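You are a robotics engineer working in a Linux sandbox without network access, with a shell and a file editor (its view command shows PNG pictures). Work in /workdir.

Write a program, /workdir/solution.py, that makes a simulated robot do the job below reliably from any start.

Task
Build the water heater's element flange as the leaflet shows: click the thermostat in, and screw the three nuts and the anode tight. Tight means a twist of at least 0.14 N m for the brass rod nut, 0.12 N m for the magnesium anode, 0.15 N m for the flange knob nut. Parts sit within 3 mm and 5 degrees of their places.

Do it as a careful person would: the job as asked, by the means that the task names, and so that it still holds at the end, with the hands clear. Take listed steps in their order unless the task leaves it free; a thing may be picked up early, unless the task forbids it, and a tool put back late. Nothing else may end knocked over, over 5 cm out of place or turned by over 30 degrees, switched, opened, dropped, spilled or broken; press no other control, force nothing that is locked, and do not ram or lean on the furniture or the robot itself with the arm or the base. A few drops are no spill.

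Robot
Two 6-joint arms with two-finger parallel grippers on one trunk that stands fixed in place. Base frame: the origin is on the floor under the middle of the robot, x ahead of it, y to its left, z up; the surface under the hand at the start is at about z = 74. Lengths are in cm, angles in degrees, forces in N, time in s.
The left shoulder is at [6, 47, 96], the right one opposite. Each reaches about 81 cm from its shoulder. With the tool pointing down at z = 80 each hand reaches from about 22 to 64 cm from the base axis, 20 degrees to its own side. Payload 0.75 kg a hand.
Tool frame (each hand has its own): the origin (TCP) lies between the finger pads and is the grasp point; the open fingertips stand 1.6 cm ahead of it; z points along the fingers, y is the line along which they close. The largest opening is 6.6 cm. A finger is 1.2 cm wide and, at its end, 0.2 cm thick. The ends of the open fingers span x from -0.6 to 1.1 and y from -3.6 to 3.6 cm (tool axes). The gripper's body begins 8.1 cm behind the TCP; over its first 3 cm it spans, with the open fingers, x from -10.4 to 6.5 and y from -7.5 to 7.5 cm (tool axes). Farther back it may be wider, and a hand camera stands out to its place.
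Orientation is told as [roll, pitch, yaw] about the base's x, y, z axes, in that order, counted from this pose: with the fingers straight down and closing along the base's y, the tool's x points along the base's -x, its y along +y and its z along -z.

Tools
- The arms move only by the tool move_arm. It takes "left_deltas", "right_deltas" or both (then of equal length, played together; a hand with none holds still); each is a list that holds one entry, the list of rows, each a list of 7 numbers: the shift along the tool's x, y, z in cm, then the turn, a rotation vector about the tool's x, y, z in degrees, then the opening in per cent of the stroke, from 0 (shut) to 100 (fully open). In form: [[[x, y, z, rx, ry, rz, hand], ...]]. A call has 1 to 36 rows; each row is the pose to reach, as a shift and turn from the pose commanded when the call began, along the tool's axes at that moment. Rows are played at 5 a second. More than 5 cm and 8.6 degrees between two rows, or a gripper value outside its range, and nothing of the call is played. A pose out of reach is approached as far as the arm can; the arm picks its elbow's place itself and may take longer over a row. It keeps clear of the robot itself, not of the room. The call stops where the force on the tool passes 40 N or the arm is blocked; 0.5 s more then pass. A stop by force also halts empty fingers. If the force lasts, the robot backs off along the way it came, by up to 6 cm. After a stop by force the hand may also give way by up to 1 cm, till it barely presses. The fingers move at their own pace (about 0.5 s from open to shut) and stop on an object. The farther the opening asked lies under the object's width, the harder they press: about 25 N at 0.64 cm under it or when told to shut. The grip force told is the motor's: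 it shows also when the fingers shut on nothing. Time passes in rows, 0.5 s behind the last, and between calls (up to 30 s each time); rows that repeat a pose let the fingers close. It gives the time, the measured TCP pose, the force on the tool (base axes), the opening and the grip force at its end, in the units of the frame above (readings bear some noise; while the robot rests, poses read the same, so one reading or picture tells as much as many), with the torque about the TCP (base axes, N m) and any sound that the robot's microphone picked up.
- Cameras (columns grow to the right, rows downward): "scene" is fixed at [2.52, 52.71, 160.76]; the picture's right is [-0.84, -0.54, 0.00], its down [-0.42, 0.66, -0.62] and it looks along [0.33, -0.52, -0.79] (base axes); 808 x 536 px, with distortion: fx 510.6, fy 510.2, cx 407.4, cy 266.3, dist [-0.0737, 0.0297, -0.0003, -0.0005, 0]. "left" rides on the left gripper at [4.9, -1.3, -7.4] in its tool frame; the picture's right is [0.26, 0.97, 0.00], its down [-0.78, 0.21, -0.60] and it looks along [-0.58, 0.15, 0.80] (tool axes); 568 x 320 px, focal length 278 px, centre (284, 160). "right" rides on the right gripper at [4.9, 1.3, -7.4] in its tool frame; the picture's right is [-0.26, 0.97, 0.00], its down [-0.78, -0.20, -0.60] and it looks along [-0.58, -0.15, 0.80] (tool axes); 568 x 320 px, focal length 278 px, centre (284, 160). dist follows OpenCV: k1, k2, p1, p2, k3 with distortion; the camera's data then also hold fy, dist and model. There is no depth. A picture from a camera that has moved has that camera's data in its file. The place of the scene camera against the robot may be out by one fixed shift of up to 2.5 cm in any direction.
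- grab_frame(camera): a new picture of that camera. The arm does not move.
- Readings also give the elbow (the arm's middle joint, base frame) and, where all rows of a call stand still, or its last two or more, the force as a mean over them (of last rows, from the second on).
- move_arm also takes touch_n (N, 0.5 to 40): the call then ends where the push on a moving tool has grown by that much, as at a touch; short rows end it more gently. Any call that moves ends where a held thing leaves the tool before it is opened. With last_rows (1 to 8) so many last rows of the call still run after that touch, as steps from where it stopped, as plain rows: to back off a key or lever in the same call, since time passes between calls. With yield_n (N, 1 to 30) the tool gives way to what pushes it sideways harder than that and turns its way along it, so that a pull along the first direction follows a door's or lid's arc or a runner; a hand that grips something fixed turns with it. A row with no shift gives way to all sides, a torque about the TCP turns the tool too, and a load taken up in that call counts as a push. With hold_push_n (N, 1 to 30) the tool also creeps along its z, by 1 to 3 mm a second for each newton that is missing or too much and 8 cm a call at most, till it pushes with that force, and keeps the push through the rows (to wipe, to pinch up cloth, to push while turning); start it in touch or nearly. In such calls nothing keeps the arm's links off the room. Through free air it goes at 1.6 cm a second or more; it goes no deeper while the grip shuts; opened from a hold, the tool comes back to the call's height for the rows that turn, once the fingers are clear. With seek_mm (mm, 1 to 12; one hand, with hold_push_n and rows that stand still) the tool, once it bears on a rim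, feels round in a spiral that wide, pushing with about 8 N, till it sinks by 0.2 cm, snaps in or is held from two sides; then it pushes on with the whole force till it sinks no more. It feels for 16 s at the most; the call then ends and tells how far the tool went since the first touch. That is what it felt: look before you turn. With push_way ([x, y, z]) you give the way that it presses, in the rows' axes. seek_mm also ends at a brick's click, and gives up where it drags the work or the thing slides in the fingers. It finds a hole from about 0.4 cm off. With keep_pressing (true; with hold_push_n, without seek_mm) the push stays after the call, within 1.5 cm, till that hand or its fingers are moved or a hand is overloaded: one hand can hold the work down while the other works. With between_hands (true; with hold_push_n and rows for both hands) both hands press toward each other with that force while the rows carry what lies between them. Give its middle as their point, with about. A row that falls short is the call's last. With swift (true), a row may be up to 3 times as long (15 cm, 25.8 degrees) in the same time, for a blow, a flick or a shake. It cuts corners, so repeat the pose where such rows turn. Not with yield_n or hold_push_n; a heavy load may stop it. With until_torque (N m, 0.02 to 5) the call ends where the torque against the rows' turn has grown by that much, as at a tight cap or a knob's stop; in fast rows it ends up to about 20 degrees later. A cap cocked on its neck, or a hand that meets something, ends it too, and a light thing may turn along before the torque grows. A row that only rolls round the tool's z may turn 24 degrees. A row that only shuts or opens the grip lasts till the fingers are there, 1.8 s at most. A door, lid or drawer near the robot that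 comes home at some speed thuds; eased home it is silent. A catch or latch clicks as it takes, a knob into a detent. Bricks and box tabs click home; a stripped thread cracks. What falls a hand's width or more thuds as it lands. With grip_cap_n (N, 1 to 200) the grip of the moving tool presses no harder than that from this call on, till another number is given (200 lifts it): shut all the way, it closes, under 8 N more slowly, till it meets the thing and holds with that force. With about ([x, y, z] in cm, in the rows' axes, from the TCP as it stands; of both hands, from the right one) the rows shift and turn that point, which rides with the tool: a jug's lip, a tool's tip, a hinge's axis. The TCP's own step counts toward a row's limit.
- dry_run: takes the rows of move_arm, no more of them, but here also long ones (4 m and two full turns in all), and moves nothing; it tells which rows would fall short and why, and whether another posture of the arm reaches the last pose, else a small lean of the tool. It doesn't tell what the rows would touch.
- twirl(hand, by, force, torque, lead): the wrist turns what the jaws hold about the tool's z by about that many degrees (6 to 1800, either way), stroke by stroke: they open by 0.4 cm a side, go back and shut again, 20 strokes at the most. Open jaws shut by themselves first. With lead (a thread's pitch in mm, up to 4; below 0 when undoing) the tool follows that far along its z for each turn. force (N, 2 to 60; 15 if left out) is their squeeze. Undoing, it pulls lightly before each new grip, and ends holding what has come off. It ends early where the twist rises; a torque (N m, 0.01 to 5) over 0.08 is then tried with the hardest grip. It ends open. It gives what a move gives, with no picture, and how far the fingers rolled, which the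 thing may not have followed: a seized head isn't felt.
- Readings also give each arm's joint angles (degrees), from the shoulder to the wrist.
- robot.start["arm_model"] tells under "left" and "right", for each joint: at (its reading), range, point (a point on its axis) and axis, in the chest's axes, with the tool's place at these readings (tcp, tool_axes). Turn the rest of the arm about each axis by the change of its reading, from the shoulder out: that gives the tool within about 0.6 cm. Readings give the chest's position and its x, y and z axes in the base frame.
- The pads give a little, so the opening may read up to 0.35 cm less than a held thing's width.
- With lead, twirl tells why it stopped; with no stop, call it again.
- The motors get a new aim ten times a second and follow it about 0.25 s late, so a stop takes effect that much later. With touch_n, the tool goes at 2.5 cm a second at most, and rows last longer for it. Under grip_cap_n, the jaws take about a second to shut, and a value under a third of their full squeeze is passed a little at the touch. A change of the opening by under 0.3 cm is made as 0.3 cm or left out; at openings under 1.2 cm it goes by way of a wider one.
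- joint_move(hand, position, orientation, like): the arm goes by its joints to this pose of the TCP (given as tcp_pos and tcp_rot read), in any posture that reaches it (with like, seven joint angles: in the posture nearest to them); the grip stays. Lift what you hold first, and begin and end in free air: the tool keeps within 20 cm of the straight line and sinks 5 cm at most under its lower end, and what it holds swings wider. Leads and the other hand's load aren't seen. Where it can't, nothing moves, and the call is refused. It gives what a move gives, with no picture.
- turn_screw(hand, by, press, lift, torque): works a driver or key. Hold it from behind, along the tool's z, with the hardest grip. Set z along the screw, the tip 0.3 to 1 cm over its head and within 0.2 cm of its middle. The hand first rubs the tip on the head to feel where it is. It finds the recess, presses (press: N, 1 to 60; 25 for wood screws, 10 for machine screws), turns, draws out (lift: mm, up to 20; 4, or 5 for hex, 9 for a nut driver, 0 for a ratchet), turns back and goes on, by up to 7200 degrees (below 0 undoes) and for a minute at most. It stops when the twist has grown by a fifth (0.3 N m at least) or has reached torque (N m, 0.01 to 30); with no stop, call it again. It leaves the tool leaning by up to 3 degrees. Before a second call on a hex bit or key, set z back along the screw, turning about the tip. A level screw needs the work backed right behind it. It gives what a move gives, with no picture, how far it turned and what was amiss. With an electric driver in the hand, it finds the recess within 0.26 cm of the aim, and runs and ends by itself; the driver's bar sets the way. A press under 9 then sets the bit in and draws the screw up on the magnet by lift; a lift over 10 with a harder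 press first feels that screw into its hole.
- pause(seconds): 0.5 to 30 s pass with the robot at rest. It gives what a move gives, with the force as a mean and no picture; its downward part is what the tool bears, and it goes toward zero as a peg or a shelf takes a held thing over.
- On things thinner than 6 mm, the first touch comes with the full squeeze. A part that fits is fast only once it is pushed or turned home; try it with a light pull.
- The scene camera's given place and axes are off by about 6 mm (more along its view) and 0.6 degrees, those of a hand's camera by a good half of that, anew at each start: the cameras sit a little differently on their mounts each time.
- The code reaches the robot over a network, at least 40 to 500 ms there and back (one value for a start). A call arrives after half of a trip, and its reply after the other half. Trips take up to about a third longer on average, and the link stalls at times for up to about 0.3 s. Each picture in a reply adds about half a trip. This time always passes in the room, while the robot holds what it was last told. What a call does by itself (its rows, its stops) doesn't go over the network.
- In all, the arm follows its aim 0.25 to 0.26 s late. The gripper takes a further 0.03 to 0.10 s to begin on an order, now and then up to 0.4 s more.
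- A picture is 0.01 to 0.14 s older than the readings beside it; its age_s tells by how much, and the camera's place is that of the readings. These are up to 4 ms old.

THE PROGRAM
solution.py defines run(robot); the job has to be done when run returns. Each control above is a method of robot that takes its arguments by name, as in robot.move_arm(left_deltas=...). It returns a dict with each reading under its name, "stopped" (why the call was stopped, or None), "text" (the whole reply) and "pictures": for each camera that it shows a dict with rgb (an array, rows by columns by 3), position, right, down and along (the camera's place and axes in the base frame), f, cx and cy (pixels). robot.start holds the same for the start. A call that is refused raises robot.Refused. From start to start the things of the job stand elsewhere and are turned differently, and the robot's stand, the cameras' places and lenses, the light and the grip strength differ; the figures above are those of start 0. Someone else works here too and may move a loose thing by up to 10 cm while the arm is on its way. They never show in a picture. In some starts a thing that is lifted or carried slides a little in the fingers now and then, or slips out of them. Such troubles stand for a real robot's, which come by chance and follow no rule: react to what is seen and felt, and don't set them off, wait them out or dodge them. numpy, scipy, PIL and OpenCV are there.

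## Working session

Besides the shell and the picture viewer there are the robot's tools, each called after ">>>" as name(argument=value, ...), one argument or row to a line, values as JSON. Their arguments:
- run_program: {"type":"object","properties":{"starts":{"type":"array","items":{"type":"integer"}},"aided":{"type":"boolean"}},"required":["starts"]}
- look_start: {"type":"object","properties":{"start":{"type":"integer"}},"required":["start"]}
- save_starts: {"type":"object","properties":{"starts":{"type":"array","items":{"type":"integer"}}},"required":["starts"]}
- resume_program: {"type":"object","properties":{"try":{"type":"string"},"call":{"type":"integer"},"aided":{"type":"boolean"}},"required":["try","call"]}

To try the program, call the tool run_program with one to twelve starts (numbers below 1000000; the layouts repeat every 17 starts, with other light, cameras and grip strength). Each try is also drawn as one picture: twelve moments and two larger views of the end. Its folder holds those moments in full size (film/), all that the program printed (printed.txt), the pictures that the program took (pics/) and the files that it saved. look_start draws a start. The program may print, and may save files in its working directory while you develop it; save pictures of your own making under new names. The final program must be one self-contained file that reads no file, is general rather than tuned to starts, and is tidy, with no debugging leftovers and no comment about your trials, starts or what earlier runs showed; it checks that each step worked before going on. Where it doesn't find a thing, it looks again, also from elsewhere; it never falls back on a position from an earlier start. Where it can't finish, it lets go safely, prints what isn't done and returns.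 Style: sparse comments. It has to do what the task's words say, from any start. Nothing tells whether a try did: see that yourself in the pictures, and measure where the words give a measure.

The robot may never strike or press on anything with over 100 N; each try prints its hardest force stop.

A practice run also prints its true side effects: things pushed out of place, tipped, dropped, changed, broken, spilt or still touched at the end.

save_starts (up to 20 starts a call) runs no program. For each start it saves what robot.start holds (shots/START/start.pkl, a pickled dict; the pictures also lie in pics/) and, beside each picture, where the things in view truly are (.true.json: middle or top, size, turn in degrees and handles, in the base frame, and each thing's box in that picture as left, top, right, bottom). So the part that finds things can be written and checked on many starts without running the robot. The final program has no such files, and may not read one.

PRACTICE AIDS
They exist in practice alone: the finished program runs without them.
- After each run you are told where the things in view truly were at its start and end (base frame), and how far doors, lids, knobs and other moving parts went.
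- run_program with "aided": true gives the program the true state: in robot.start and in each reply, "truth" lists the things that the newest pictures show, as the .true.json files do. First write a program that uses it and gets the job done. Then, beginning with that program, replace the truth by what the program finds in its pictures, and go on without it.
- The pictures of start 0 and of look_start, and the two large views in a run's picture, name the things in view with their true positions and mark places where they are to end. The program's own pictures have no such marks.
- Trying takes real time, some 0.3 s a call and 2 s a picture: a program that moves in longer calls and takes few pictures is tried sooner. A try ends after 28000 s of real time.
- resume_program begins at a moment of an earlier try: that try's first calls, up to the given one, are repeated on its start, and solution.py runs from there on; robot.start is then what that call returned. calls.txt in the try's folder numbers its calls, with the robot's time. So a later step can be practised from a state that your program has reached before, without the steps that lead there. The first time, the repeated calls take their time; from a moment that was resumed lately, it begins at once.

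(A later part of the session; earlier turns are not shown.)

```bash
cd /workdir && wc -l src/* && cat build.sh && cat ed.py && cat src/00_head* src/10_arm*
```

```text
   93 src/00_head.py
  225 src/10_arm.py
  280 src/20_fit.py
   72 src/25_hand.py
  104 src/30_parts.py
  227 src/40_cell.py
  276 src/45_find.py
  144 src/50_grasp.py
  558 src/60_steps.py
 1979 total
#!/bin/bash
# [CK=runs/.../ck_x.pkl] build.sh [extra files]: concatenates src/*.py (and the extras) to solution.py
cd /workdir; cat src/*.py "$@" > solution.py
if [ $# -gt 0 ]; then if [ -n "$CK" ]; then echo "STATE='$(base64 -w0 $CK)'" >> solution.py; else echo "STATE=None" >> solution.py; fi; fi
python -m py_compile solution.py && wc -l solution.py
def sub(f,a,b,n=1):
    s=open(f).read(); assert s.count(a)>=1,(f,a); open(f,'w').write(s.replace(a,b) if n==0 else s.replace(a,b,n))
def between(f,a,b,new):
    s=open(f).read(); i=s.index(a); j=s.index(b,i) if b else len(s); open(f,'w').write(s[:i]+new+s[j:])
H,A,FIT,HAND,P,C,FIND,G,F=['/workdir/src/'+n+'.py' for n in '00_head 10_arm 20_fit 25_hand 30_parts 40_cell 45_find 50_grasp 60_steps'.split()]
"""Assembles the water heater's element flange in the order of its leaflet.

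Lengths are in cm and angles in degrees. The arms are soft and their readings are
off by millimetres and degrees, so every part is steered by fitting its model to
the edges seen in the hand cameras.
"""
import contextlib
import copy
import functools
import itertools

import cv2
import numpy as np
from scipy.spatial import ConvexHull
from scipy.spatial.distance import cdist
from scipy.spatial.transform import Rotation

UP = np.array([0.0, 0.0, 1.0])
SIDES = ("left", "right")


def vec(*values):
    return np.array(values, float)


def unit(v):
    return v / np.maximum(np.linalg.norm(v, axis=-1, keepdims=True), 1e-9)


def turn(rotvec):
    return Rotation.from_rotvec(rotvec, degrees=True).as_matrix()


def rotvec(R):
    return Rotation.from_matrix(R).as_rotvec(degrees=True)


def rot_z(angle):
    c, s = np.cos(np.radians(angle)), np.sin(np.radians(angle))
    return np.array([[c, -s, 0], [s, c, 0], [0, 0, 1.0]])


def rot_y(angle):
    c, s = np.cos(np.radians(angle)), np.sin(np.radians(angle))
    return np.array([[c, 0, s], [0, 1.0, 0], [-s, 0, c]])


def wrap(angle, period=360.0):
    return (angle + period / 2) % period - period / 2


def bearing(v):
    return np.degrees(np.arctan2(v[1], v[0]))


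class Pose:
    def __init__(self, p=(0, 0, 0), R=None):
        self.p = np.array(p, float)
        self.R = np.eye(3) if R is None else np.array(R, float)

    def __matmul__(self, other):
        return Pose(self.p + self.R @ other.p, self.R @ other.R)

    def __call__(self, points):
        return np.asarray(points, float) @ self.R.T + self.p

    @property
    def inv(self):
        return Pose(-self.R.T @ self.p, self.R.T)

    @property
    def yaw(self):
        return bearing([self.R[0, 0] + self.R[1, 1], self.R[1, 0] - self.R[0, 1]])

    @property
    def lean(self):
        return np.degrees(np.arccos(np.clip(self.R[2, 2], -1, 1)))

    def shifted(self, d):
        return Pose(self.p + d, self.R)

    def turned(self, w, about=None):
        about, R = self.p if about is None else about, turn(w)
        return Pose(about + R @ (self.p - about), R @ self.R)

    def nudged(self, step):
        return Pose(self.p + step[:3], turn(step[3:]) @ self.R)

    def step_to(self, other):
        return np.r_[other.p - self.p, rotvec(other.R @ self.R.T)]

    def toward(self, other, share):
        return self.nudged(self.step_to(other) * share)


# ---------------------------------------------------------------- the arms

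DOWN = np.diag([-1.0, 1.0, -1.0])
UPPER_ARM, FOREARM, WRIST_TO_TCP = vec(5.955, 0, 30.0), 30.0, 19.97
JOINT_LOW, JOINT_HIGH = vec(-168, -98, 28, -163, 9, -168), vec(168, 69.5, 163, 163, 121, 168)
STIFFNESS, FRICTION = vec(2, 4, 4, 1, 1.8, 0.4), vec(0.15, 0.2, 0.18, 0.27, 0.2, 0.2)  # N m per degree, degrees
FULL_OPENING = 6.6


def tool_turn(heading, tilt):
    """Fingers tipped by tilt from straight down toward the heading, closing level."""
    return rot_z(heading) @ rot_y(-tilt) @ DOWN


class Trouble(Exception):
    """A step went wrong in a way that another attempt may mend."""


class Arm:
    """One arm in the frame of the work, with its errors, sag and friction learnt as it goes."""

    def __init__(self, robot, side):
        self.robot, self.side, self.sign = robot, side, -1 if side == "left" else 1
        self.shoulder = vec(*robot.start["chest position"]) + [6, -47 * self.sign, 0]
        self.base = Pose()
        # Joint offsets, then shift and turn of the stand, then of the camera on its mount.
        self.errors = np.zeros(18)
        self.spread = np.r_[1.5, 1, 1, 3.5, 1.5, 2.5, 0.3, 0.3, 0.15, 0.2, 0.2, 0.3, 0.08, 0.08, 0.1, [0.15] * 3]
        # For each joint: sag beyond the model's, and the factor on the model's friction.
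        self.drag_terms, self.drag_doubt = np.tile([0.0, 1.0], (6, 1)), np.tile(np.diag([0.06, 0.08]), (6, 1, 1))
        self.held, self.plan, self.load, self.grip = None, None, 0.0, FULL_OPENING
        self.adrift, self.sightings, self.heard = True, 0.3, ""
        self.read(robot.start)
        self.mount = self.told_mount = self.reading.inv @ camera_pose(robot.start["pictures"][side])
        self.aim, self.way, self.command = self.q, np.zeros(6), self.reading

    def read(self, reply):
        angles = Rotation.from_euler("xyz", reply[self.side + "_tcp_rot"], degrees=True)
        self.reading = Pose(reply[self.side + "_tcp_pos"], angles.as_matrix() @ DOWN)
        self.q = self.angles(self.reading.shifted(-self.shoulder))
        self.opening, self.reply = reply[self.side + "_opening"], reply
        self.heard, self.fresh = self.heard + str(reply.get("heard") or ""), True

    def read_camera(self, picture):
        """Takes the joint angles from the camera's told place, which is steadier than the readings."""
        told = camera_pose(picture)
        if self.fresh:
            self.sightings, self.fresh = self.sightings + 1, False
            self.told_mount = self.told_mount.toward(self.reading.inv @ told, 1 / self.sightings)
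        self.q = self.angles((told @ self.told_mount.inv).shifted(-self.shoulder))

    def links(self, q):
        """Joint axes, elbow, wrist and tool pose, counted from the shoulder."""
        waist = rot_z(self.sign * q[0])
        elbow, forearm = waist @ rot_y(q[1]) @ UPPER_ARM, waist @ rot_y(q[1] + q[2])
        wrist, hand = elbow + FOREARM * forearm[:, 2], forearm @ rot_z(self.sign * q[3]) @ rot_y(q[4])
        axes = [self.sign * UP, waist[:, 1], waist[:, 1], self.sign * forearm[:, 2], hand[:, 1], self.sign * hand[:, 2]]
        return axes, elbow, wrist, Pose(wrist + WRIST_TO_TCP * hand[:, 2], hand @ rot_z(self.sign * q[5]))

    def angles(self, pose):
        wrist, upper = pose.p - WRIST_TO_TCP * pose.R[:, 2], np.linalg.norm(UPPER_ARM)
        bend = np.arccos(np.clip((wrist @ wrist - upper ** 2 - FOREARM ** 2) / (2 * upper * FOREARM), -1, 1))
        fall = np.arctan2(np.hypot(*wrist[:2]), wrist[2]) - np.arctan2(FOREARM * np.sin(bend), upper + FOREARM * np.cos(bend))
        crank, waist = np.arctan2(UPPER_ARM[0], UPPER_ARM[2]), bearing(wrist)
        M = (rot_z(waist) @ rot_y(np.degrees(fall + bend))).T @ pose.R
        return vec(self.sign * waist, np.degrees(fall - crank), np.degrees(bend + crank), self.sign * bearing(M[:, 2]),
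                   np.degrees(np.arccos(np.clip(M[2, 2], -1, 1))), self.sign * bearing([-M[2, 0], M[2, 1]]))

    def calibrate(self, errors):
        self.errors = errors
        self.stand = self.base.inv @ Pose(self.shoulder + errors[6:9], turn(errors[9:12]))
        self.eye = self.mount @ Pose(errors[12:15], turn(errors[15:]))

    def tool_at(self, q):
        return self.stand @ self.links(q + self.errors[:6])[3]

    @property
    def tool(self):
        return self.tool_at(self.q)

    pose, chain = tool, []  # so that a held part can ride on the arm like on a node

    def solve(self, pose):
        return self.angles(self.stand.inv @ pose) - self.errors[:6]

    def slack(self, q):
        """Degrees by which the joints keep off their limits and off full stretch."""
        return np.minimum(np.asarray(q) - JOINT_LOW, JOINT_HIGH - np.asarray(q)).min()

    def line(self, start, end, about=None):
        """Joint path along a straight line, or on an arc that keeps the point about on one."""
        step = start.step_to(end)
        n = int(max(1, np.linalg.norm(step[:3]) / 1.5, np.linalg.norm(step[3:]) / 4))
        pivot = Pose() if about is None else Pose(start.inv(about))
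        return [self.solve((start @ pivot).toward(end @ pivot, k / n) @ pivot.inv) for k in range(1, n + 1)]

    def levers(self, q):
        """The torque in N m on each joint for a newton along each axis at the tool."""
        axes, elbow, wrist, tool = self.links(q)
        return np.cross(axes, tool.p - [0 * elbow, 0 * elbow, elbow, wrist, wrist, wrist]) / 100

    def strained(self, q, force):
        """Where to aim so that the tool, kept at q, pushes with a force."""
        return q + self.levers(q) @ force / STIFFNESS

    def drag(self, q):
        """Sag and friction of the joints, which grow with the weight of the arm and its load."""
        lever, out = -self.levers(q)[:, 2], np.linalg.norm(self.links(q)[2][:2]) / 100
        upper = lever[1] - lever[2]
        weight = vec(0, 7.6 * upper + 7.5 * out + 3.7 * lever[1], 7.5 * (out - upper) + 3.7 * lever[2], 0, 0, 0)
        sag = 0.14 * weight + self.load * lever / STIFFNESS + self.drag_terms[:, 0]
        return sag, (FRICTION + 0.3 * np.abs(weight + self.load * lever) / STIFFNESS) * self.drag_terms[:, 1]

    def order(self, q, lead=0.0):
        """The pose to command so that the joints come to q."""
        sag, friction = self.drag(q)
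        return self.links(q - sag + lead * friction)[3].shifted(self.shoulder)

    def lose_track(self):
        self.aim, self.way, self.adrift, self.command = self.q, np.zeros(6), True, self.order(self.q)

    def anchor(self):
        """Gives the arm a known command; a stop leaves it with an unknown one."""
        self.lose_track()
        pose = self.command
        angles = Rotation.from_matrix(pose.R @ DOWN).as_euler("xyz", degrees=True)
        try:
            self.read(self.robot.joint_move(hand=self.side, position=pose.p.tolist(), orientation=angles.tolist()))
        except self.robot.Refused:
            pass
        self.adrift = False

    def play(self, path, pace=2.5, grip=None, rest=1, free=True, lead=1, **options):
        """Runs through joint positions at pace cm a row, leading each joint by its sag and friction."""
        if self.adrift and free:
            self.anchor()
        stations, since = [], self.aim
        for q in path:
            step = self.links(since)[3].step_to(self.links(q)[3])
            length = max(np.linalg.norm(step[:3]), np.linalg.norm(step[3:]) / 2.2, np.abs(q - since).max() / 3)
            n = int(np.ceil(max(length / pace, 1e-3)))
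            stations += [since + (q - since) * k / n for k in range(1, n + 1)]
            since = q
        self.grip = self.grip if grip is None else float(np.clip(grip, 0, FULL_OPENING))
        commands, run = [], np.zeros(6)
        for q in stations:
            move = q - self.aim
            run = np.where(move * run < 0, 0, run) + move
            self.aim, self.way = q, np.clip(self.way + move / 0.04, -1, 1)
            commands.append(self.order(q, lead * self.way))
        self.send(commands + commands[-1:] * rest, options)
        if free and not self.load:
            self.learn_drag(np.abs(run) > 1.0)

    def send(self, commands, options):
        poses = []
        for before, pose in zip([self.command] + commands, commands):
            step = before.step_to(pose)
            n = int(max(np.linalg.norm(step[:3]) / 4.8, np.linalg.norm(step[3:]) / 8.4)) + 1
            poses += [before.toward(pose, k / n) for k in range(1, n + 1)]
        for first in range(0, len(poses), 36):
            steps = [self.command.inv @ pose for pose in poses[first:first + 36]]
            rows = [np.r_[s.p, rotvec(s.R), 100 * self.grip / FULL_OPENING].round(4).tolist() for s in steps]
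            try:
                reply = self.robot.move_arm(**{self.side + "_deltas": [rows]}, **options)
            except self.robot.Refused as refusal:
                reply = {**self.reply, "stopped": str(refusal)}
            self.read(reply)
            self.command = poses[first + len(rows) - 1]
            if reply["stopped"]:
                self.lose_track()
                raise Trouble(f"the {self.side} arm stopped: {reply['stopped']}")

    def learn_drag(self, moved):
        """A Kalman step on each moved joint's sag and friction."""
        miss, friction = self.q - self.aim, self.drag(self.aim)[1] / self.drag_terms[:, 1]
        for j in np.flatnonzero(moved & (np.abs(miss) < 2)):
            P, h = self.drag_doubt[j] + np.diag([0.002, 0.001]), vec(1, -self.way[j] * friction[j])
            gain = P @ h / (h @ P @ h + 0.03 + 0.1 * miss[j] ** 2)
            self.drag_terms[j] = np.clip(self.drag_terms[j] + gain * miss[j], [-1, 0.3], [1, 2])
            self.drag_doubt[j] = P - np.outer(gain, h @ P)

    def glide(self, pose, **options):
        self.play(self.line(self.tool_at(self.aim), pose), **options)

    def slide(self, *offsets, rest=1, **options):
        """Shifts the command through offsets; the robot plays pure shifts more exactly than turns."""
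        self.aim = self.solve(self.tool_at(self.aim).shifted(offsets[-1]))
        self.send([self.command.shifted(self.stand.R.T @ d) for d in offsets + offsets[-1:] * rest], options)

    def come_down(self, pose):
        """The last short way down, less what the arm is off by so far."""
        miss = self.tool_at(self.aim).step_to(self.tool)
        self.glide(pose.nudged(-0.7 * miss), pace=0.35)
        high = self.tool.p[2] - pose.p[2]
        if high > 0.2:
            self.slide(-min(high, 0.5) * UP)

    def bear_down(self, force):
        self.play([self.strained(self.q, -force * UP)], rest=2, free=False)

    def relax(self):
        """Takes back what the command lies beyond the tool, so that the fingers bear on nothing."""
        self.play([self.q], free=False, lead=0)

    def settle(self, pose, tolerance, point, sway=1.0):
        """Comes down on a pose again and again, always by the same way, so that friction repeats itself."""
        goal, q = pose(point), self.solve(pose)
        lifted = q - np.r_[[0.4, 1.0, 1.4] + 2.6 * self.drag(q)[1][:3], 0, 0, 0]
        top = self.stand.R @ (self.links(lifted)[2] - self.links(q)[2]) * [sway, sway, 1]
        if np.abs(self.tool.step_to(pose)[3:]).max() > 0.6 or np.linalg.norm(self.tool(point) - goal) > 0.6:
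            self.play([self.solve(pose.shifted(0.5 * top)), self.solve(pose.shifted(0.05 * top))], pace=1.2)
        for share in (0.6, 1, 0.8):
            miss = self.tool(point) - goal
            if share != 0.6 and np.linalg.norm(miss * [1, 1, 0.3]) < tolerance:
                break
            self.slide(*(np.outer([1, 1, 0.6, 0.3, 0.1, 0], top) - share * miss))
            self.aim = q

    def squeeze(self, opening):
        """Opens or shuts the fingers while the arm stays as it is."""
        self.grip = float(np.clip(opening, 0, FULL_OPENING))
        self.slide(np.zeros(3))
```

```bash
cd /workdir && cat src/60_steps*
```

```text
# ---------------------------------------------------------------- handling parts

FLANGE_WEIGHT, FLANGE_BALANCE = 6.5, vec(0, 0.35, 3)


def at_height(pose, z):
    return pose.shifted((z - pose.p[2]) * UP)


def track(cell, part, views):
    """Follows the held part, which may have slid in the fingers; gives the share of its edges found."""
    start, tool, ends = part.pose, part.parent.tool, []
    sway, near = {"flange": 3, "gasket": 3, "anode": 1}.get(part.kind, 0.3), [start]
    if part.kind == "flange":
        near += [start @ Pose().turned(yaw * UP, np.r_[ROD, 0]) for yaw in (-12, -6, 6, 12)]
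    if part.kind == "anode":
        near += [start @ Pose(z * UP) for z in (-0.4, -0.2, 0.2, 0.4)]
    slid = [start.turned(tool.R[:, 1] * angle, tool(PAD)).shifted(tool.R @ [x, 0, z])
            for angle in (0, 10, -10) for x, z in ((0, 0), (0.6, 0), (-0.6, 0), (0, 0.6), (0, -0.6))]
    for poses, tilt, handicap in ((near, sway, 0), (slid, 5, 0.08)):
        if not ends or max(end[0] for end in ends) < 0.6:
            for pose in poses:
                part.put(pose, part.parent)
                ends.append((cell.fit(part, views, [0.2, 0.2, 0.25, tilt, tilt, 2.5])[1] - handicap, part.pose))
    share, pose = max(ends, key=lambda end: end[0])
    part.put(pose, part.parent)
    return share


def recheck(cell, plan, tag="check"):
    share = track(cell, plan.part, [cell.look(arm) for arm in cell.arms])
    note(tag, share, plan.part, plan.goal.step_to(plan.part.pose))
    if share < 0.3 or not plan.grip.holds(plan.arm):
        raise Trouble(f"the {plan.part.kind} does not sit right in the fingers")


def sight(cell, part, arm):
    """A last look at a loose part before the hand goes to it."""
    noted = part.pose
    share = locate(cell, part, [cell.look(arm)], [noted], 0.8)
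    note("pre", share, part)
    if share < 0.35:
        part.put(noted)
        raise Trouble(f"the {part.kind} is not where it was")


def pick(cell, plan):
    """Takes a part from where it lies, or out of the other hand."""
    arm, part, grip, giver = plan.arm, plan.part, plan.grip, plan.part.parent
    note("plan", part.kind, round(plan.score, 2), plan.arm.side, plan.grip.heading, plan.grip.tilt, plan.goal.yaw + plan.grip.heading, plan.goal.p)
    if arm.held:
        raise Trouble(f"the {arm.side} hand is not free")
    cell.mishaps.append(part.middle)
    cell.travel(arm, arm.solve(backed(part.pose @ grip.pose)), grip=grip.opening)
    if giver:
        recheck(cell, giver.plan)
    else:
        sight(cell, part, arm)
    pose = part.pose @ grip.pose
    arm.glide(pose.shifted(0.9 * UP), pace=1.2)
    arm.come_down(pose)
    arm.squeeze(0)
    note("shut", arm.opening, pose.step_to(arm.tool))
    if not grip.holds(arm):
        arm.squeeze(grip.opening)
        raise Trouble(f"the grip missed the {part.kind}")
    for holder in cell.with_riders(part)[1:]:
        seat(holder, holder.pose)
    part.put(part.pose.shifted(pose.R[:, 1] * (pose.R[:, 1] @ (arm.tool.p - pose.p))), arm)
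    arm.held, arm.plan, arm.load = part, plan, FLANGE_WEIGHT * (part.kind == "flange")
    if giver:
        giver.held = None
        withdraw(giver, giver.plan.grip.opening)
    else:
        arm.glide(arm.tool.shifted(plan.start.rise * UP), pace=0.8, free=False)
    if arm.load:
        axis, pivot = arm.tool.R[:, 1], arm.tool(PAD)
        hang = part.pose(FLANGE_BALANCE) - pivot
        part.put(part.pose.turned(axis * np.degrees(np.arctan2(np.cross(UP, hang) @ axis, -hang[2])), pivot), arm)
    note("held", track(cell, part, [cell.look(arm)]), part)
    cell.mishaps.pop()


def let_go(cell, arm, pose):
    """Notes that the held part has come to rest at a pose, in its holder if that is there."""
    part, arm.held, arm.load = arm.held, None, 0.0
    part.put(pose)
    part.distance = np.inf
    for holder in cell.parts:
        if holder.kind == HOLDERS.get(part.kind) and np.linalg.norm(holder.pose.p - pose.p) < 1.5:
            holder.put(holder.pose, part)
            holder.seated = False


def withdraw(arm, opening):
    arm.relax()
    arm.squeeze(opening)
    arm.glide(backed(arm.tool), pace=0.8, free=False)


def release(cell, plan, pose):
    let_go(cell, plan.arm, pose)
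    persist(cell, lambda: withdraw(plan.arm, plan.grip.opening), 2)


def set_down(cell, plan, goal):
    arm, part = plan.arm, plan.part
    if part.kind == "anode":
        plan.goal = goal
        thread_on(cell, plan, CUP_TOP - 1, 0.3, below=-3, distance=32, sway=0.4)
        lower(plan, 0)
    else:
        cell.travel(arm, arm.solve(goal.shifted(plan.start.rise * UP) @ plan.grip.pose))
        note("carried", track(cell, part, [cell.look(arm)]), part)
        arm.glide(goal.shifted(0.9 * UP) @ part.local.inv, pace=1.2)
        arm.come_down(goal.shifted(-0.15 * UP) @ part.local.inv)
    release(cell, plan, goal)


def reach_behind_anode(cell, kind, goal, entry):
    """Has the left hand hold the anode while a part that it is in the way of is moved into the open."""
    left, right = cell.arms
    meeting = Pose(cell.origin.inv([32, 0, BOARD_HEIGHT + 8]), rot_z(50))

    def pass_on(cell, plan):
        if plan.arm is right:
            cell.travel(right, right.solve(plan.goal @ plan.grip.pose))
            aside = copy.copy(plan)
            aside.arm, aside.grip = left, Grip(plan.grip.heading - 90, 65, 9.5 * UP, plan.grip.width, 0)
            pick(cell, aside)
        cell.travel(left, REST)

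    def move_part():
        if not right.held:
            part = inspect(cell, kind, goal)
            move = stopover(cell, Access(cell, part, part.pose), Access(cell, part, goal, entry + 3.2 - goal.p[2]), 0.1)
            if not move:
                raise Trouble(f"no grip for the {kind}")
            pick(cell, move)
        set_down(cell, right.plan, right.plan.goal)

    def put_back(cell, plan):
        if plan.arm is left:
            cell.travel(left, left.solve(taking.goal @ plan.grip.pose))
            pick(cell, taking)
        set_down(cell, right.plan, right.plan.start.pose)

    install(cell, "anode", meeting, meeting.p[2], pass_on)
    taking = right.plan
    try:
        persist(cell, move_part, 4)
    finally:
        install(cell, "anode", meeting, CUP_TOP, put_back)


def fetch(cell, kind, goal, entry):
    """Takes a part in a grip that serves at its goal, setting it down on the way if none does."""
    for stopovers in range(4):
        part = inspect(cell, kind, goal)
        note("seen", part.trust, part, part.pose.p)
        start, end = Access(cell, part, part.pose), Access(cell, part, goal, entry + 3.2 - goal.p[2])
        plan = Plan(start, end, 0.1)
        if plan.score < 0.4 and stopovers < 2 and kind != "anode":
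            move = stopover(cell, start, end, plan.score + 0.15 * bool(plan.arm))
            if move:
                pick(cell, move)
                set_down(cell, move, move.goal)
                continue
            if not plan.arm and any(np.linalg.norm(anode.pose.p - part.middle) < 10 for anode in cell.loose("anode")):
                reach_behind_anode(cell, kind, goal, entry)
                continue
        if not plan.arm:
            cell.mishaps.append(part.middle)
            break
        pick(cell, plan)
        return plan
    raise Trouble(f"no grip for the {kind}")


def watch(cell, arm, path, part, pose, below, distance):
    """Takes an arm to the start of a path, and the other hand's camera to see the part from the side."""
    watcher = cell.other(arm)
    cell.make_way(arm, path)
    cell.travel(arm, path[0])
    heading = bearing(arm.tool.R[:, 2]) + watcher.sign * 90
    cell.travel(watcher, cell.find_view(watcher, part, pose, pose.p - below * UP, heading, 25, distance, path), grip=FULL_OPENING)


def bring_over(cell, plan, above, below, distance):
    path = [plan.arm.solve(pose @ plan.grip.pose) for pose in (above.shifted(2.5 * UP), plan.goal, plan.goal.toward(above, 0.5))]
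    watch(cell, plan.arm, path, plan.part, above, below, distance)


def line_up(cell, plan, above, tolerance=0.1, sway=1.0):
    """Brings the held part to a pose, as both cameras see it."""
    arm, part = plan.arm, plan.part
    mouth = np.r_[ROD, 0] * bool(arm.load)
    recheck(cell, plan, "over")
    for attempt in range(4):
        # The flange swings about the line between the pads, which no turn of the hand can mend.
        swing = arm.tool.R[:, 1] * (above.step_to(part.pose)[3:] @ arm.tool.R[:, 1]) * bool(arm.load)
        arm.settle(above.turned(swing, above(mouth)) @ part.local.inv, 0.7 * tolerance, part.local(mouth), sway)
        recheck(cell, plan, "align")
        miss, skew = (part.pose(mouth) - above(mouth))[:2], above.step_to(part.pose)[3:] - swing
        if np.linalg.norm(miss) < tolerance * (1 + attempt / 2) and np.abs(skew).max() < 1.5:
            break


def let_down(plan, z, aside=(0, 0, 0)):
    """Sinks the held part to a height by a pure shift; gives how far above it the part stays."""
    way = (z - plan.part.pose.p[2]) * UP + aside
    plan.arm.slide(*np.linspace(0 * way, way, int(abs(way[2]) / 0.35) + 2)[1:])
    return plan.part.pose.p[2] - z


def thread_on(cell, plan, entry, depth, below=-0.8, distance=15, sway=1.0):
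    """Lowers the part onto the rod, stud or hole that it meets at the height entry."""
    arm, part, above = plan.arm, plan.part, at_height(plan.goal, entry + 0.7)
    bring_over(cell, plan, above, below, distance)
    for aside in ((0, 0), (0, 0), (0.13, 0), (-0.07, 0.12), (-0.07, -0.12), (0, 0)):
        line_up(cell, plan, above.shifted([*aside, 0]), sway=sway)
        let_down(plan, entry - 0.7)
        note("plain", plan.goal.step_to(part.pose), state(arm))
        if part.kind != "block":
            arm.bear_down(3)
        recheck(cell, plan)
        if part.pose.p[2] < entry - depth and np.linalg.norm((part.pose.p - plan.goal.p)[:2]) < 0.5:
            return
        arm.glide(above.shifted(UP) @ part.local.inv, pace=0.6, free=False)
    raise Trouble(f"the {part.kind} does not go on")


def lower(plan, z, yaw=0.0):
    """Runs the held part along its guide to a height; gives how far above it the part stays."""
    arm, part = plan.arm, plan.part
    goal = plan.goal.turned(yaw * UP, np.r_[ROD, 0])
    heights = np.linspace(part.pose.p[2], z, int(abs(part.pose.p[2] - z) / 0.7) + 2)[1:]
    arm.play([arm.solve(at_height(goal, h) @ part.local.inv) for h in heights], pace=1, free=False)
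    note("lower", z, yaw, plan.goal.step_to(part.pose), state(arm))
    return part.pose.p[2] - z


def seat(part, pose):
    part.put(pose)
    part.seated = True


def confirm(cell, plan, goal):
    """Checks that the part has come to rest at its goal; one that has caught on the way is taken again."""
    part, watcher = plan.part, cell.other(plan.arm)
    for aside in (None, 30, -30):
        if aside:
            cell.travel(watcher, cell.find_view(watcher, part, goal, goal.p, watcher.sign * 50 + aside, 10, 28))
        views, ends = [cell.look(arm) for arm in cell.arms], []
        for rise in (0, 0.5, 1, 1.6):
            part.put(goal.shifted(rise * UP))
            hits, share = cell.fit(part, views, [0.15, 0.15, 0.3, 1 + 3 * rise, 1 + 3 * rise, 2])
            ends.append((share * hits / (hits + 4) - 0.08 * bool(rise), part.pose))
        share, pose = max(ends, key=lambda end: end[0])
        part.put(pose)
        note("placed", share, part, goal.step_to(part.pose))
        if share > 0.42 and np.linalg.norm(pose.p - goal.p) < 0.4 and pose.lean < 3.5:
            return
    if share > 0.4:
        pick(cell, plan)
    raise Trouble(f"the {part.kind} is not in its place")


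def click_thermostat(cell, plan):
    arm = plan.arm
    arm.heard = ""
    thread_on(cell, plan, SOCKET_TOP, 0.15)
    for force in (10, 15, 20, 25, 30):
        with contextlib.suppress(Trouble):
            arm.bear_down(force)
        note("click", force, plan.goal.step_to(plan.part.pose), arm.heard, state(arm))
        if "snap" in arm.heard:
            release(cell, plan, plan.goal)
            return seat(plan.part, plan.goal)
    raise Trouble("the thermostat did not click")


def stack_block(cell, plan):
    thread_on(cell, plan, ROD_TOP, 0.3)
    if lower(plan, plan.goal.p[2] - 0.3) > 0.5:
        plan.arm.bear_down(4)
    release(cell, plan, plan.goal)
    confirm(cell, plan, plan.goal)
    seat(plan.part, plan.goal)


def fit_flange(cell, plan):
    arm, part, axis = plan.arm, plan.part, np.r_[ROD, 0]
    bring_over(cell, plan, at_height(plan.goal, 18.8), 2, 28)
    line_up(cell, plan, at_height(plan.goal, 18.8), 0.15)
    plumb = (axis - part.pose(axis + 13.6 * UP)) * [1, 1, 0]
    let_down(plan, 16.0)
    let_down(plan, 14.4, plumb)
    # It has to pass the top block, the thermostat's stem, the studs and their shoulders in turn.
    for z in (14.2, 11.7, 6.3, 4.1, 3.0):
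        recheck(cell, plan, "stage")
        for k, yaw in enumerate((0, 2.5, -2.5, 0, 5, -5, 0)):
            if lower(plan, z, yaw) < 0.75:
                break
            if k % 3 == 2:
                lower(plan, part.pose.p[2] + 1.5)
                recheck(cell, plan, "again")
        else:
            raise Trouble("the flange does not go down")
    release(cell, plan, plan.goal)
    confirm(cell, plan, plan.goal)
    seat(part, Pose([*part.pose.p[:2], SHOULDER_TOP], rot_z(part.pose.yaw)))
    part.datum = True


def fit_gasket(cell, plan):
    arm, part = plan.arm, plan.part
    wide, goal = plan.goal.shifted([-0.34, -0.2, 0]), at_height(plan.goal, GASKET_SEAT)
    bring_over(cell, plan, at_height(wide, 20), 5, 28)
    line_up(cell, plan, at_height(wide, 20), 0.25)
    arm.glide(at_height(wide, 7) @ part.local.inv, pace=1.2, free=False)
    line_up(cell, plan, at_height(goal, 5.4), 0.1, 0.2)
    let_down(plan, 4.2)
    recheck(cell, plan)
    release(cell, plan, goal)
    confirm(cell, plan, goal)
    seat(part, goal)


# ---------------------------------------------------------------- turning parts on their threads

# For each kind: the heights where it meets its thread, is caught by it and is home, the pitch, and the force
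# to rub it round with. The anode stands too tall for that.
THREADS = {"nut": (ROD_TOP, 17.17, 16.6, 0.1, 3.2), "knob": (5.3, 4.57, 3.81, 0.125, 3.0), "anode": (5.95, 5.53, 5.03, 0.125, 0)}
SNUG, TIGHT = 0.2, 0.35  # N m


class Strokes:
    """The arm and grips with the longest free swing round a part on its thread."""

    def __init__(self, cell, part):
        self.cell, self.part, self.axis, self.bias, best = cell, part, part.pose.p[:2], np.zeros(3), 0
        self.caught, self.home, self.pitch, self.force = THREADS[part.kind][1:]
        most = 8 if self.force else 11
        for arm, family in itertools.product(cell.arms, grips(part.kind)):
            run = []
            for grip in family if family[0].tilt < 60 else []:
                poses = [Pose([*self.axis, z]) @ grip.pose for z in (self.home, self.caught)]
                room = roominess(cell, arm, part, poses, grip.opening)
                run = (run + [room])[-most:] if room > 0.35 else []
                if len(run) > 2 and sum(run) - 8 * grip.cost > best:
                    best, self.arm, self.grip, self.swing = sum(run) - 8 * grip.cost, arm, grip, 10 * (len(run) - 1)
        if not best:
            raise Trouble(f"no room to turn the {part.kind}")
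        self.at = self.swing / 2

    def pose(self, turned):
        return Pose(self.part.pose.p, rot_z(-turned)) @ self.grip.pose

    def path(self, start, end, step=7.5):
        angles = np.linspace(start, end, int(np.ceil(abs(end - start) / step)) + 1)
        return [self.arm.solve(self.pose(a).shifted(self.bias)) for a in angles]

    def swing_to(self, turned):
        self.arm.play(self.path(self.at, turned), pace=3.6, grip=self.grip.opening)
        self.at = turned

    def begin(self):
        arm, part, pose = self.arm, self.part, self.pose(self.at)
        watch(self.cell, arm, [arm.solve(backed(pose))] + self.path(0, self.swing, 20), part, part.pose, part.pose.p[2] / 3, 24)
        arm.squeeze(self.grip.opening)
        self.measure()
        pose = self.pose(self.at)
        arm.glide(pose.shifted(0.6 * UP), pace=1.2)
        arm.glide(pose, pace=0.4)

    def measure(self):
        """Looks where the part stands now; the carrier may have crept."""
        cell, part, ends = self.cell, self.part, []
        cell.loosen(0.1)
        views = [cell.look(cell.other(self.arm)), cell.look(self.arm)]
        for axis, z in itertools.product((self.axis, part.pose.p[:2]), np.linspace(self.home, self.caught, 4)):
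            part.put(Pose([*axis, z]))
            ends.append((cell.fit(part, views, [0.15, 0.15, 0.3, 0.3, 0.3, 0.1])[1], *part.pose.p))
        part.trust, *seen = max(ends)
        part.put(Pose(seen)); cell.fit(part, views, [0.01]*6, (2,))
        note("turns", part.trust, part, part.pose.p, *[v.score[:2] for v in views], self.bias, cell.errors[36:])
        if part.trust < 0.3 or np.linalg.norm(seen[:2] - self.axis) > 0.8 or seen[2] > self.caught + 0.4:
            part.put(Pose([*self.axis, self.caught]))
            part.trust = 0.0
            raise Trouble(f"the {part.kind} does not show on its thread")
        part.put(Pose(seen))

    def turns_left(self):
        """Sets the hand right on the part, and tells from its height how many turns it has to go."""
        if self.at != self.swing / 2:
            self.swing_to(self.swing / 2)
        self.bias += 0.7 * (self.pose(self.at).p - self.arm.tool.p)
        self.measure()
        return (self.part.pose.p[2] - self.home) / self.pitch

    def rub(self, turns):
        """Spins the loose part by drawing each finger along it in turn."""
        arm = self.arm
        self.part.put(at_height(self.part.pose, max(self.home, self.part.pose.p[2] - turns * self.pitch / 2)))
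        pose = self.pose(self.at).shifted(self.bias)
        ahead = unit(pose.R[:, 2] * [1, 1, 0])
        left = np.cross(UP, ahead)
        loop = [(-1, -1), (0, -1), (1, -1), (1, 0), (1, 1), (0, 1), (-1, 1), (-1, 0)]
        path = [arm.strained(arm.solve(pose.shifted((1.2 * a + 0.35) * ahead + 0.25 * b * left)), self.force * b * left)
                for a, b in loop]
        arm.play(path * round(3.5 * turns) + [arm.solve(pose)], pace=1.5, grip=self.grip.width + 0.5, free=False)
        self.cell.loosen(0.2)

    def twist(self, torque):
        """One stroke with the hardest grip; tells whether the twist rose to the torque."""
        arm = self.arm
        self.swing_to(0)
        arm.squeeze(0)
        if not self.grip.holds(arm):
            raise Trouble(f"the grip missed the {self.part.kind}")
        try:
            arm.play(self.path(0, self.swing, 5), pace=4, free=False, until_torque=torque)
        except Trouble:
            if "torque grew" not in arm.reply["stopped"]:
                raise
        stopped, self.at = bool(arm.reply["stopped"]), wrap(self.grip.heading - bearing(arm.tool.R[:, 2]))
        note("twist", torque, self.at, self.pose(self.at).step_to(arm.tool)[:3], state(arm), stopped, arm.heard[-30:])
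        if stopped:
            arm.relax()
        arm.squeeze(self.grip.opening)
        return stopped


def screw_home(cell, part):
    strokes = Strokes(cell, part)
    note("strokes", strokes.arm.side, strokes.grip.heading, strokes.swing, strokes.grip.tilt)
    strokes.begin()
    turns, idle = strokes.turns_left(), 0
    while strokes.force and turns > 0.6 and idle < 2:
        strokes.rub(min(turns + 0.3, 3))
        before, turns = turns, strokes.turns_left()
        idle += before - turns < 0.4
    for count in range(1, int((max(turns, 0) + 2.5) * 360 / strokes.swing)):
        # On a tight part the fingers may slip short of the higher torque; then the lower one has to be met again.
        tight = strokes.twist(SNUG) and (strokes.twist(TIGHT) or strokes.twist(SNUG))
        if tight or count % 3 == 0:
            turns = strokes.turns_left()
        if tight and turns < 2:
            return strokes.arm.glide(backed(strokes.arm.tool), pace=0.8)
    raise Trouble(f"the {part.kind} does not get tight")


def start_thread(cell, plan):
    entry, caught = THREADS[plan.part.kind][:2]
    options = {"below": -4, "distance": 22, "sway": 0.4} if plan.part.kind == "anode" else {}
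    thread_on(cell, plan, entry, entry - caught - 0.26, **options)
    release(cell, plan, plan.goal)
    seat(plan.part, Pose(plan.goal.p))


# ---------------------------------------------------------------- the job

def recover(cell, keep):
    """Gets both hands clear after a mishap; a part still held is kept, or put back where it came from."""
    for arm in cell.arms:
        plan, part = arm.plan, arm.held
        if part:
            arm.relax()
            if not plan.grip.holds(arm):
                let_go(cell, arm, resting(part, part.middle, rot_z(part.pose.yaw)))
        if arm.held:
            clear = plan.entry + 1.5 if np.linalg.norm((part.pose.p - plan.goal.p)[:2]) < 3 else plan.start.rise
            arm.glide(arm.tool.shifted(max(0.1, clear - part.pose.p[2]) * UP), pace=0.8, free=False)
            if not keep and part.kind not in HOLDERS:
                set_down(cell, plan, plan.start.pose)
        elif cell.gaps(arm, [arm.q]).min() < 1.5:
            withdraw(arm, max(arm.grip, arm.opening + 1))


def persist(cell, action, attempts=6):
    for attempt in range(1, attempts + 1):
        try:
            return action()
        except Trouble as trouble:
            print(f"Attempt {attempt}: {trouble}")
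            note("TROUBLE", str(trouble)); snapshot(cell)
            for _ in range(3):
                try:
                    recover(cell, keep=attempt % 2)
                    break
                except Trouble as trouble:
                    print(f"While backing off: {trouble}")
    raise Trouble("too many mishaps")


def install(cell, kind, goal, entry, mount):
    """Fetches a part and mounts it at its goal, where it meets the work at the height entry."""
    def attempt():
        plan = next((arm.plan for arm in cell.arms if arm.held and arm.held.kind == kind), None) or fetch(cell, kind, goal, entry)
        plan.entry = entry
        mount(cell, plan)
        return plan.part

    return persist(cell, attempt)


def screw_on(cell, kind, axis):
    entry, caught = THREADS[kind][:2]
    for _ in range(2):
        part = install(cell, kind, Pose([*axis, caught], rot_z(90)), entry, start_thread)
        try:
            return persist(cell, lambda: screw_home(cell, part), 3)
        except Trouble:
            if part.trust:
                raise
            cell.parts.remove(part)
    raise Trouble(f"the {kind} does not stay on its thread")


def on_flange(cell, point):
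    return next(part for part in cell.parts if part.kind == "flange" and part.seated).pose([*point, 0])[:2]


def leaflet(cell):
    """The steps of the job, each with what it is to bring about."""
    blocks = [Pose([*ROD, PEDESTAL_TOP + level * BLOCK_HEIGHT]) for level in range(5)]
    return [("finding the carrier", lambda: persist(cell, lambda: survey(cell), 2)),
            ("thermostat", lambda: install(cell, "thermostat", Pose([*SOCKET, 1.0]), SOCKET_TOP, click_thermostat)),
            *[(f"block {n}", functools.partial(install, cell, "block", goal, ROD_TOP, stack_block)) for n, goal in enumerate(blocks, 1)],
            ("rod nut", lambda: screw_on(cell, "nut", ROD)),
            ("flange", lambda: install(cell, "flange", Pose([0, 0, SHOULDER_TOP]), 18.1, fit_flange)),
            ("gasket", lambda: install(cell, "gasket", Pose([*on_flange(cell, (0, 0)), 4.45]), 19.1, fit_gasket)),
            *[(f"knob nut {n}", functools.partial(screw_on, cell, "knob", stud)) for n, stud in enumerate(STUDS, 1)],
            ("anode", lambda: screw_on(cell, "anode", on_flange(cell, BOSS)))]


def stand_clear(cell, arm):
    if arm.held:
        set_down(cell, arm.plan, arm.plan.start.pose)
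    cell.travel(arm, REST)


def run(robot):
    cell = Cell(robot)
    steps = leaflet(cell)
    try:
        while steps:
            steps[0][1]()
            steps.pop(0)
    except Trouble as trouble:
        print(f"Giving up: {trouble}")
    for arm in cell.arms:
        with contextlib.suppress(Trouble):
            persist(cell, lambda: stand_clear(cell, arm), 3)
    print("Not done: " + ", ".join(name for name, _ in steps) if steps else "The element flange is built.")
```

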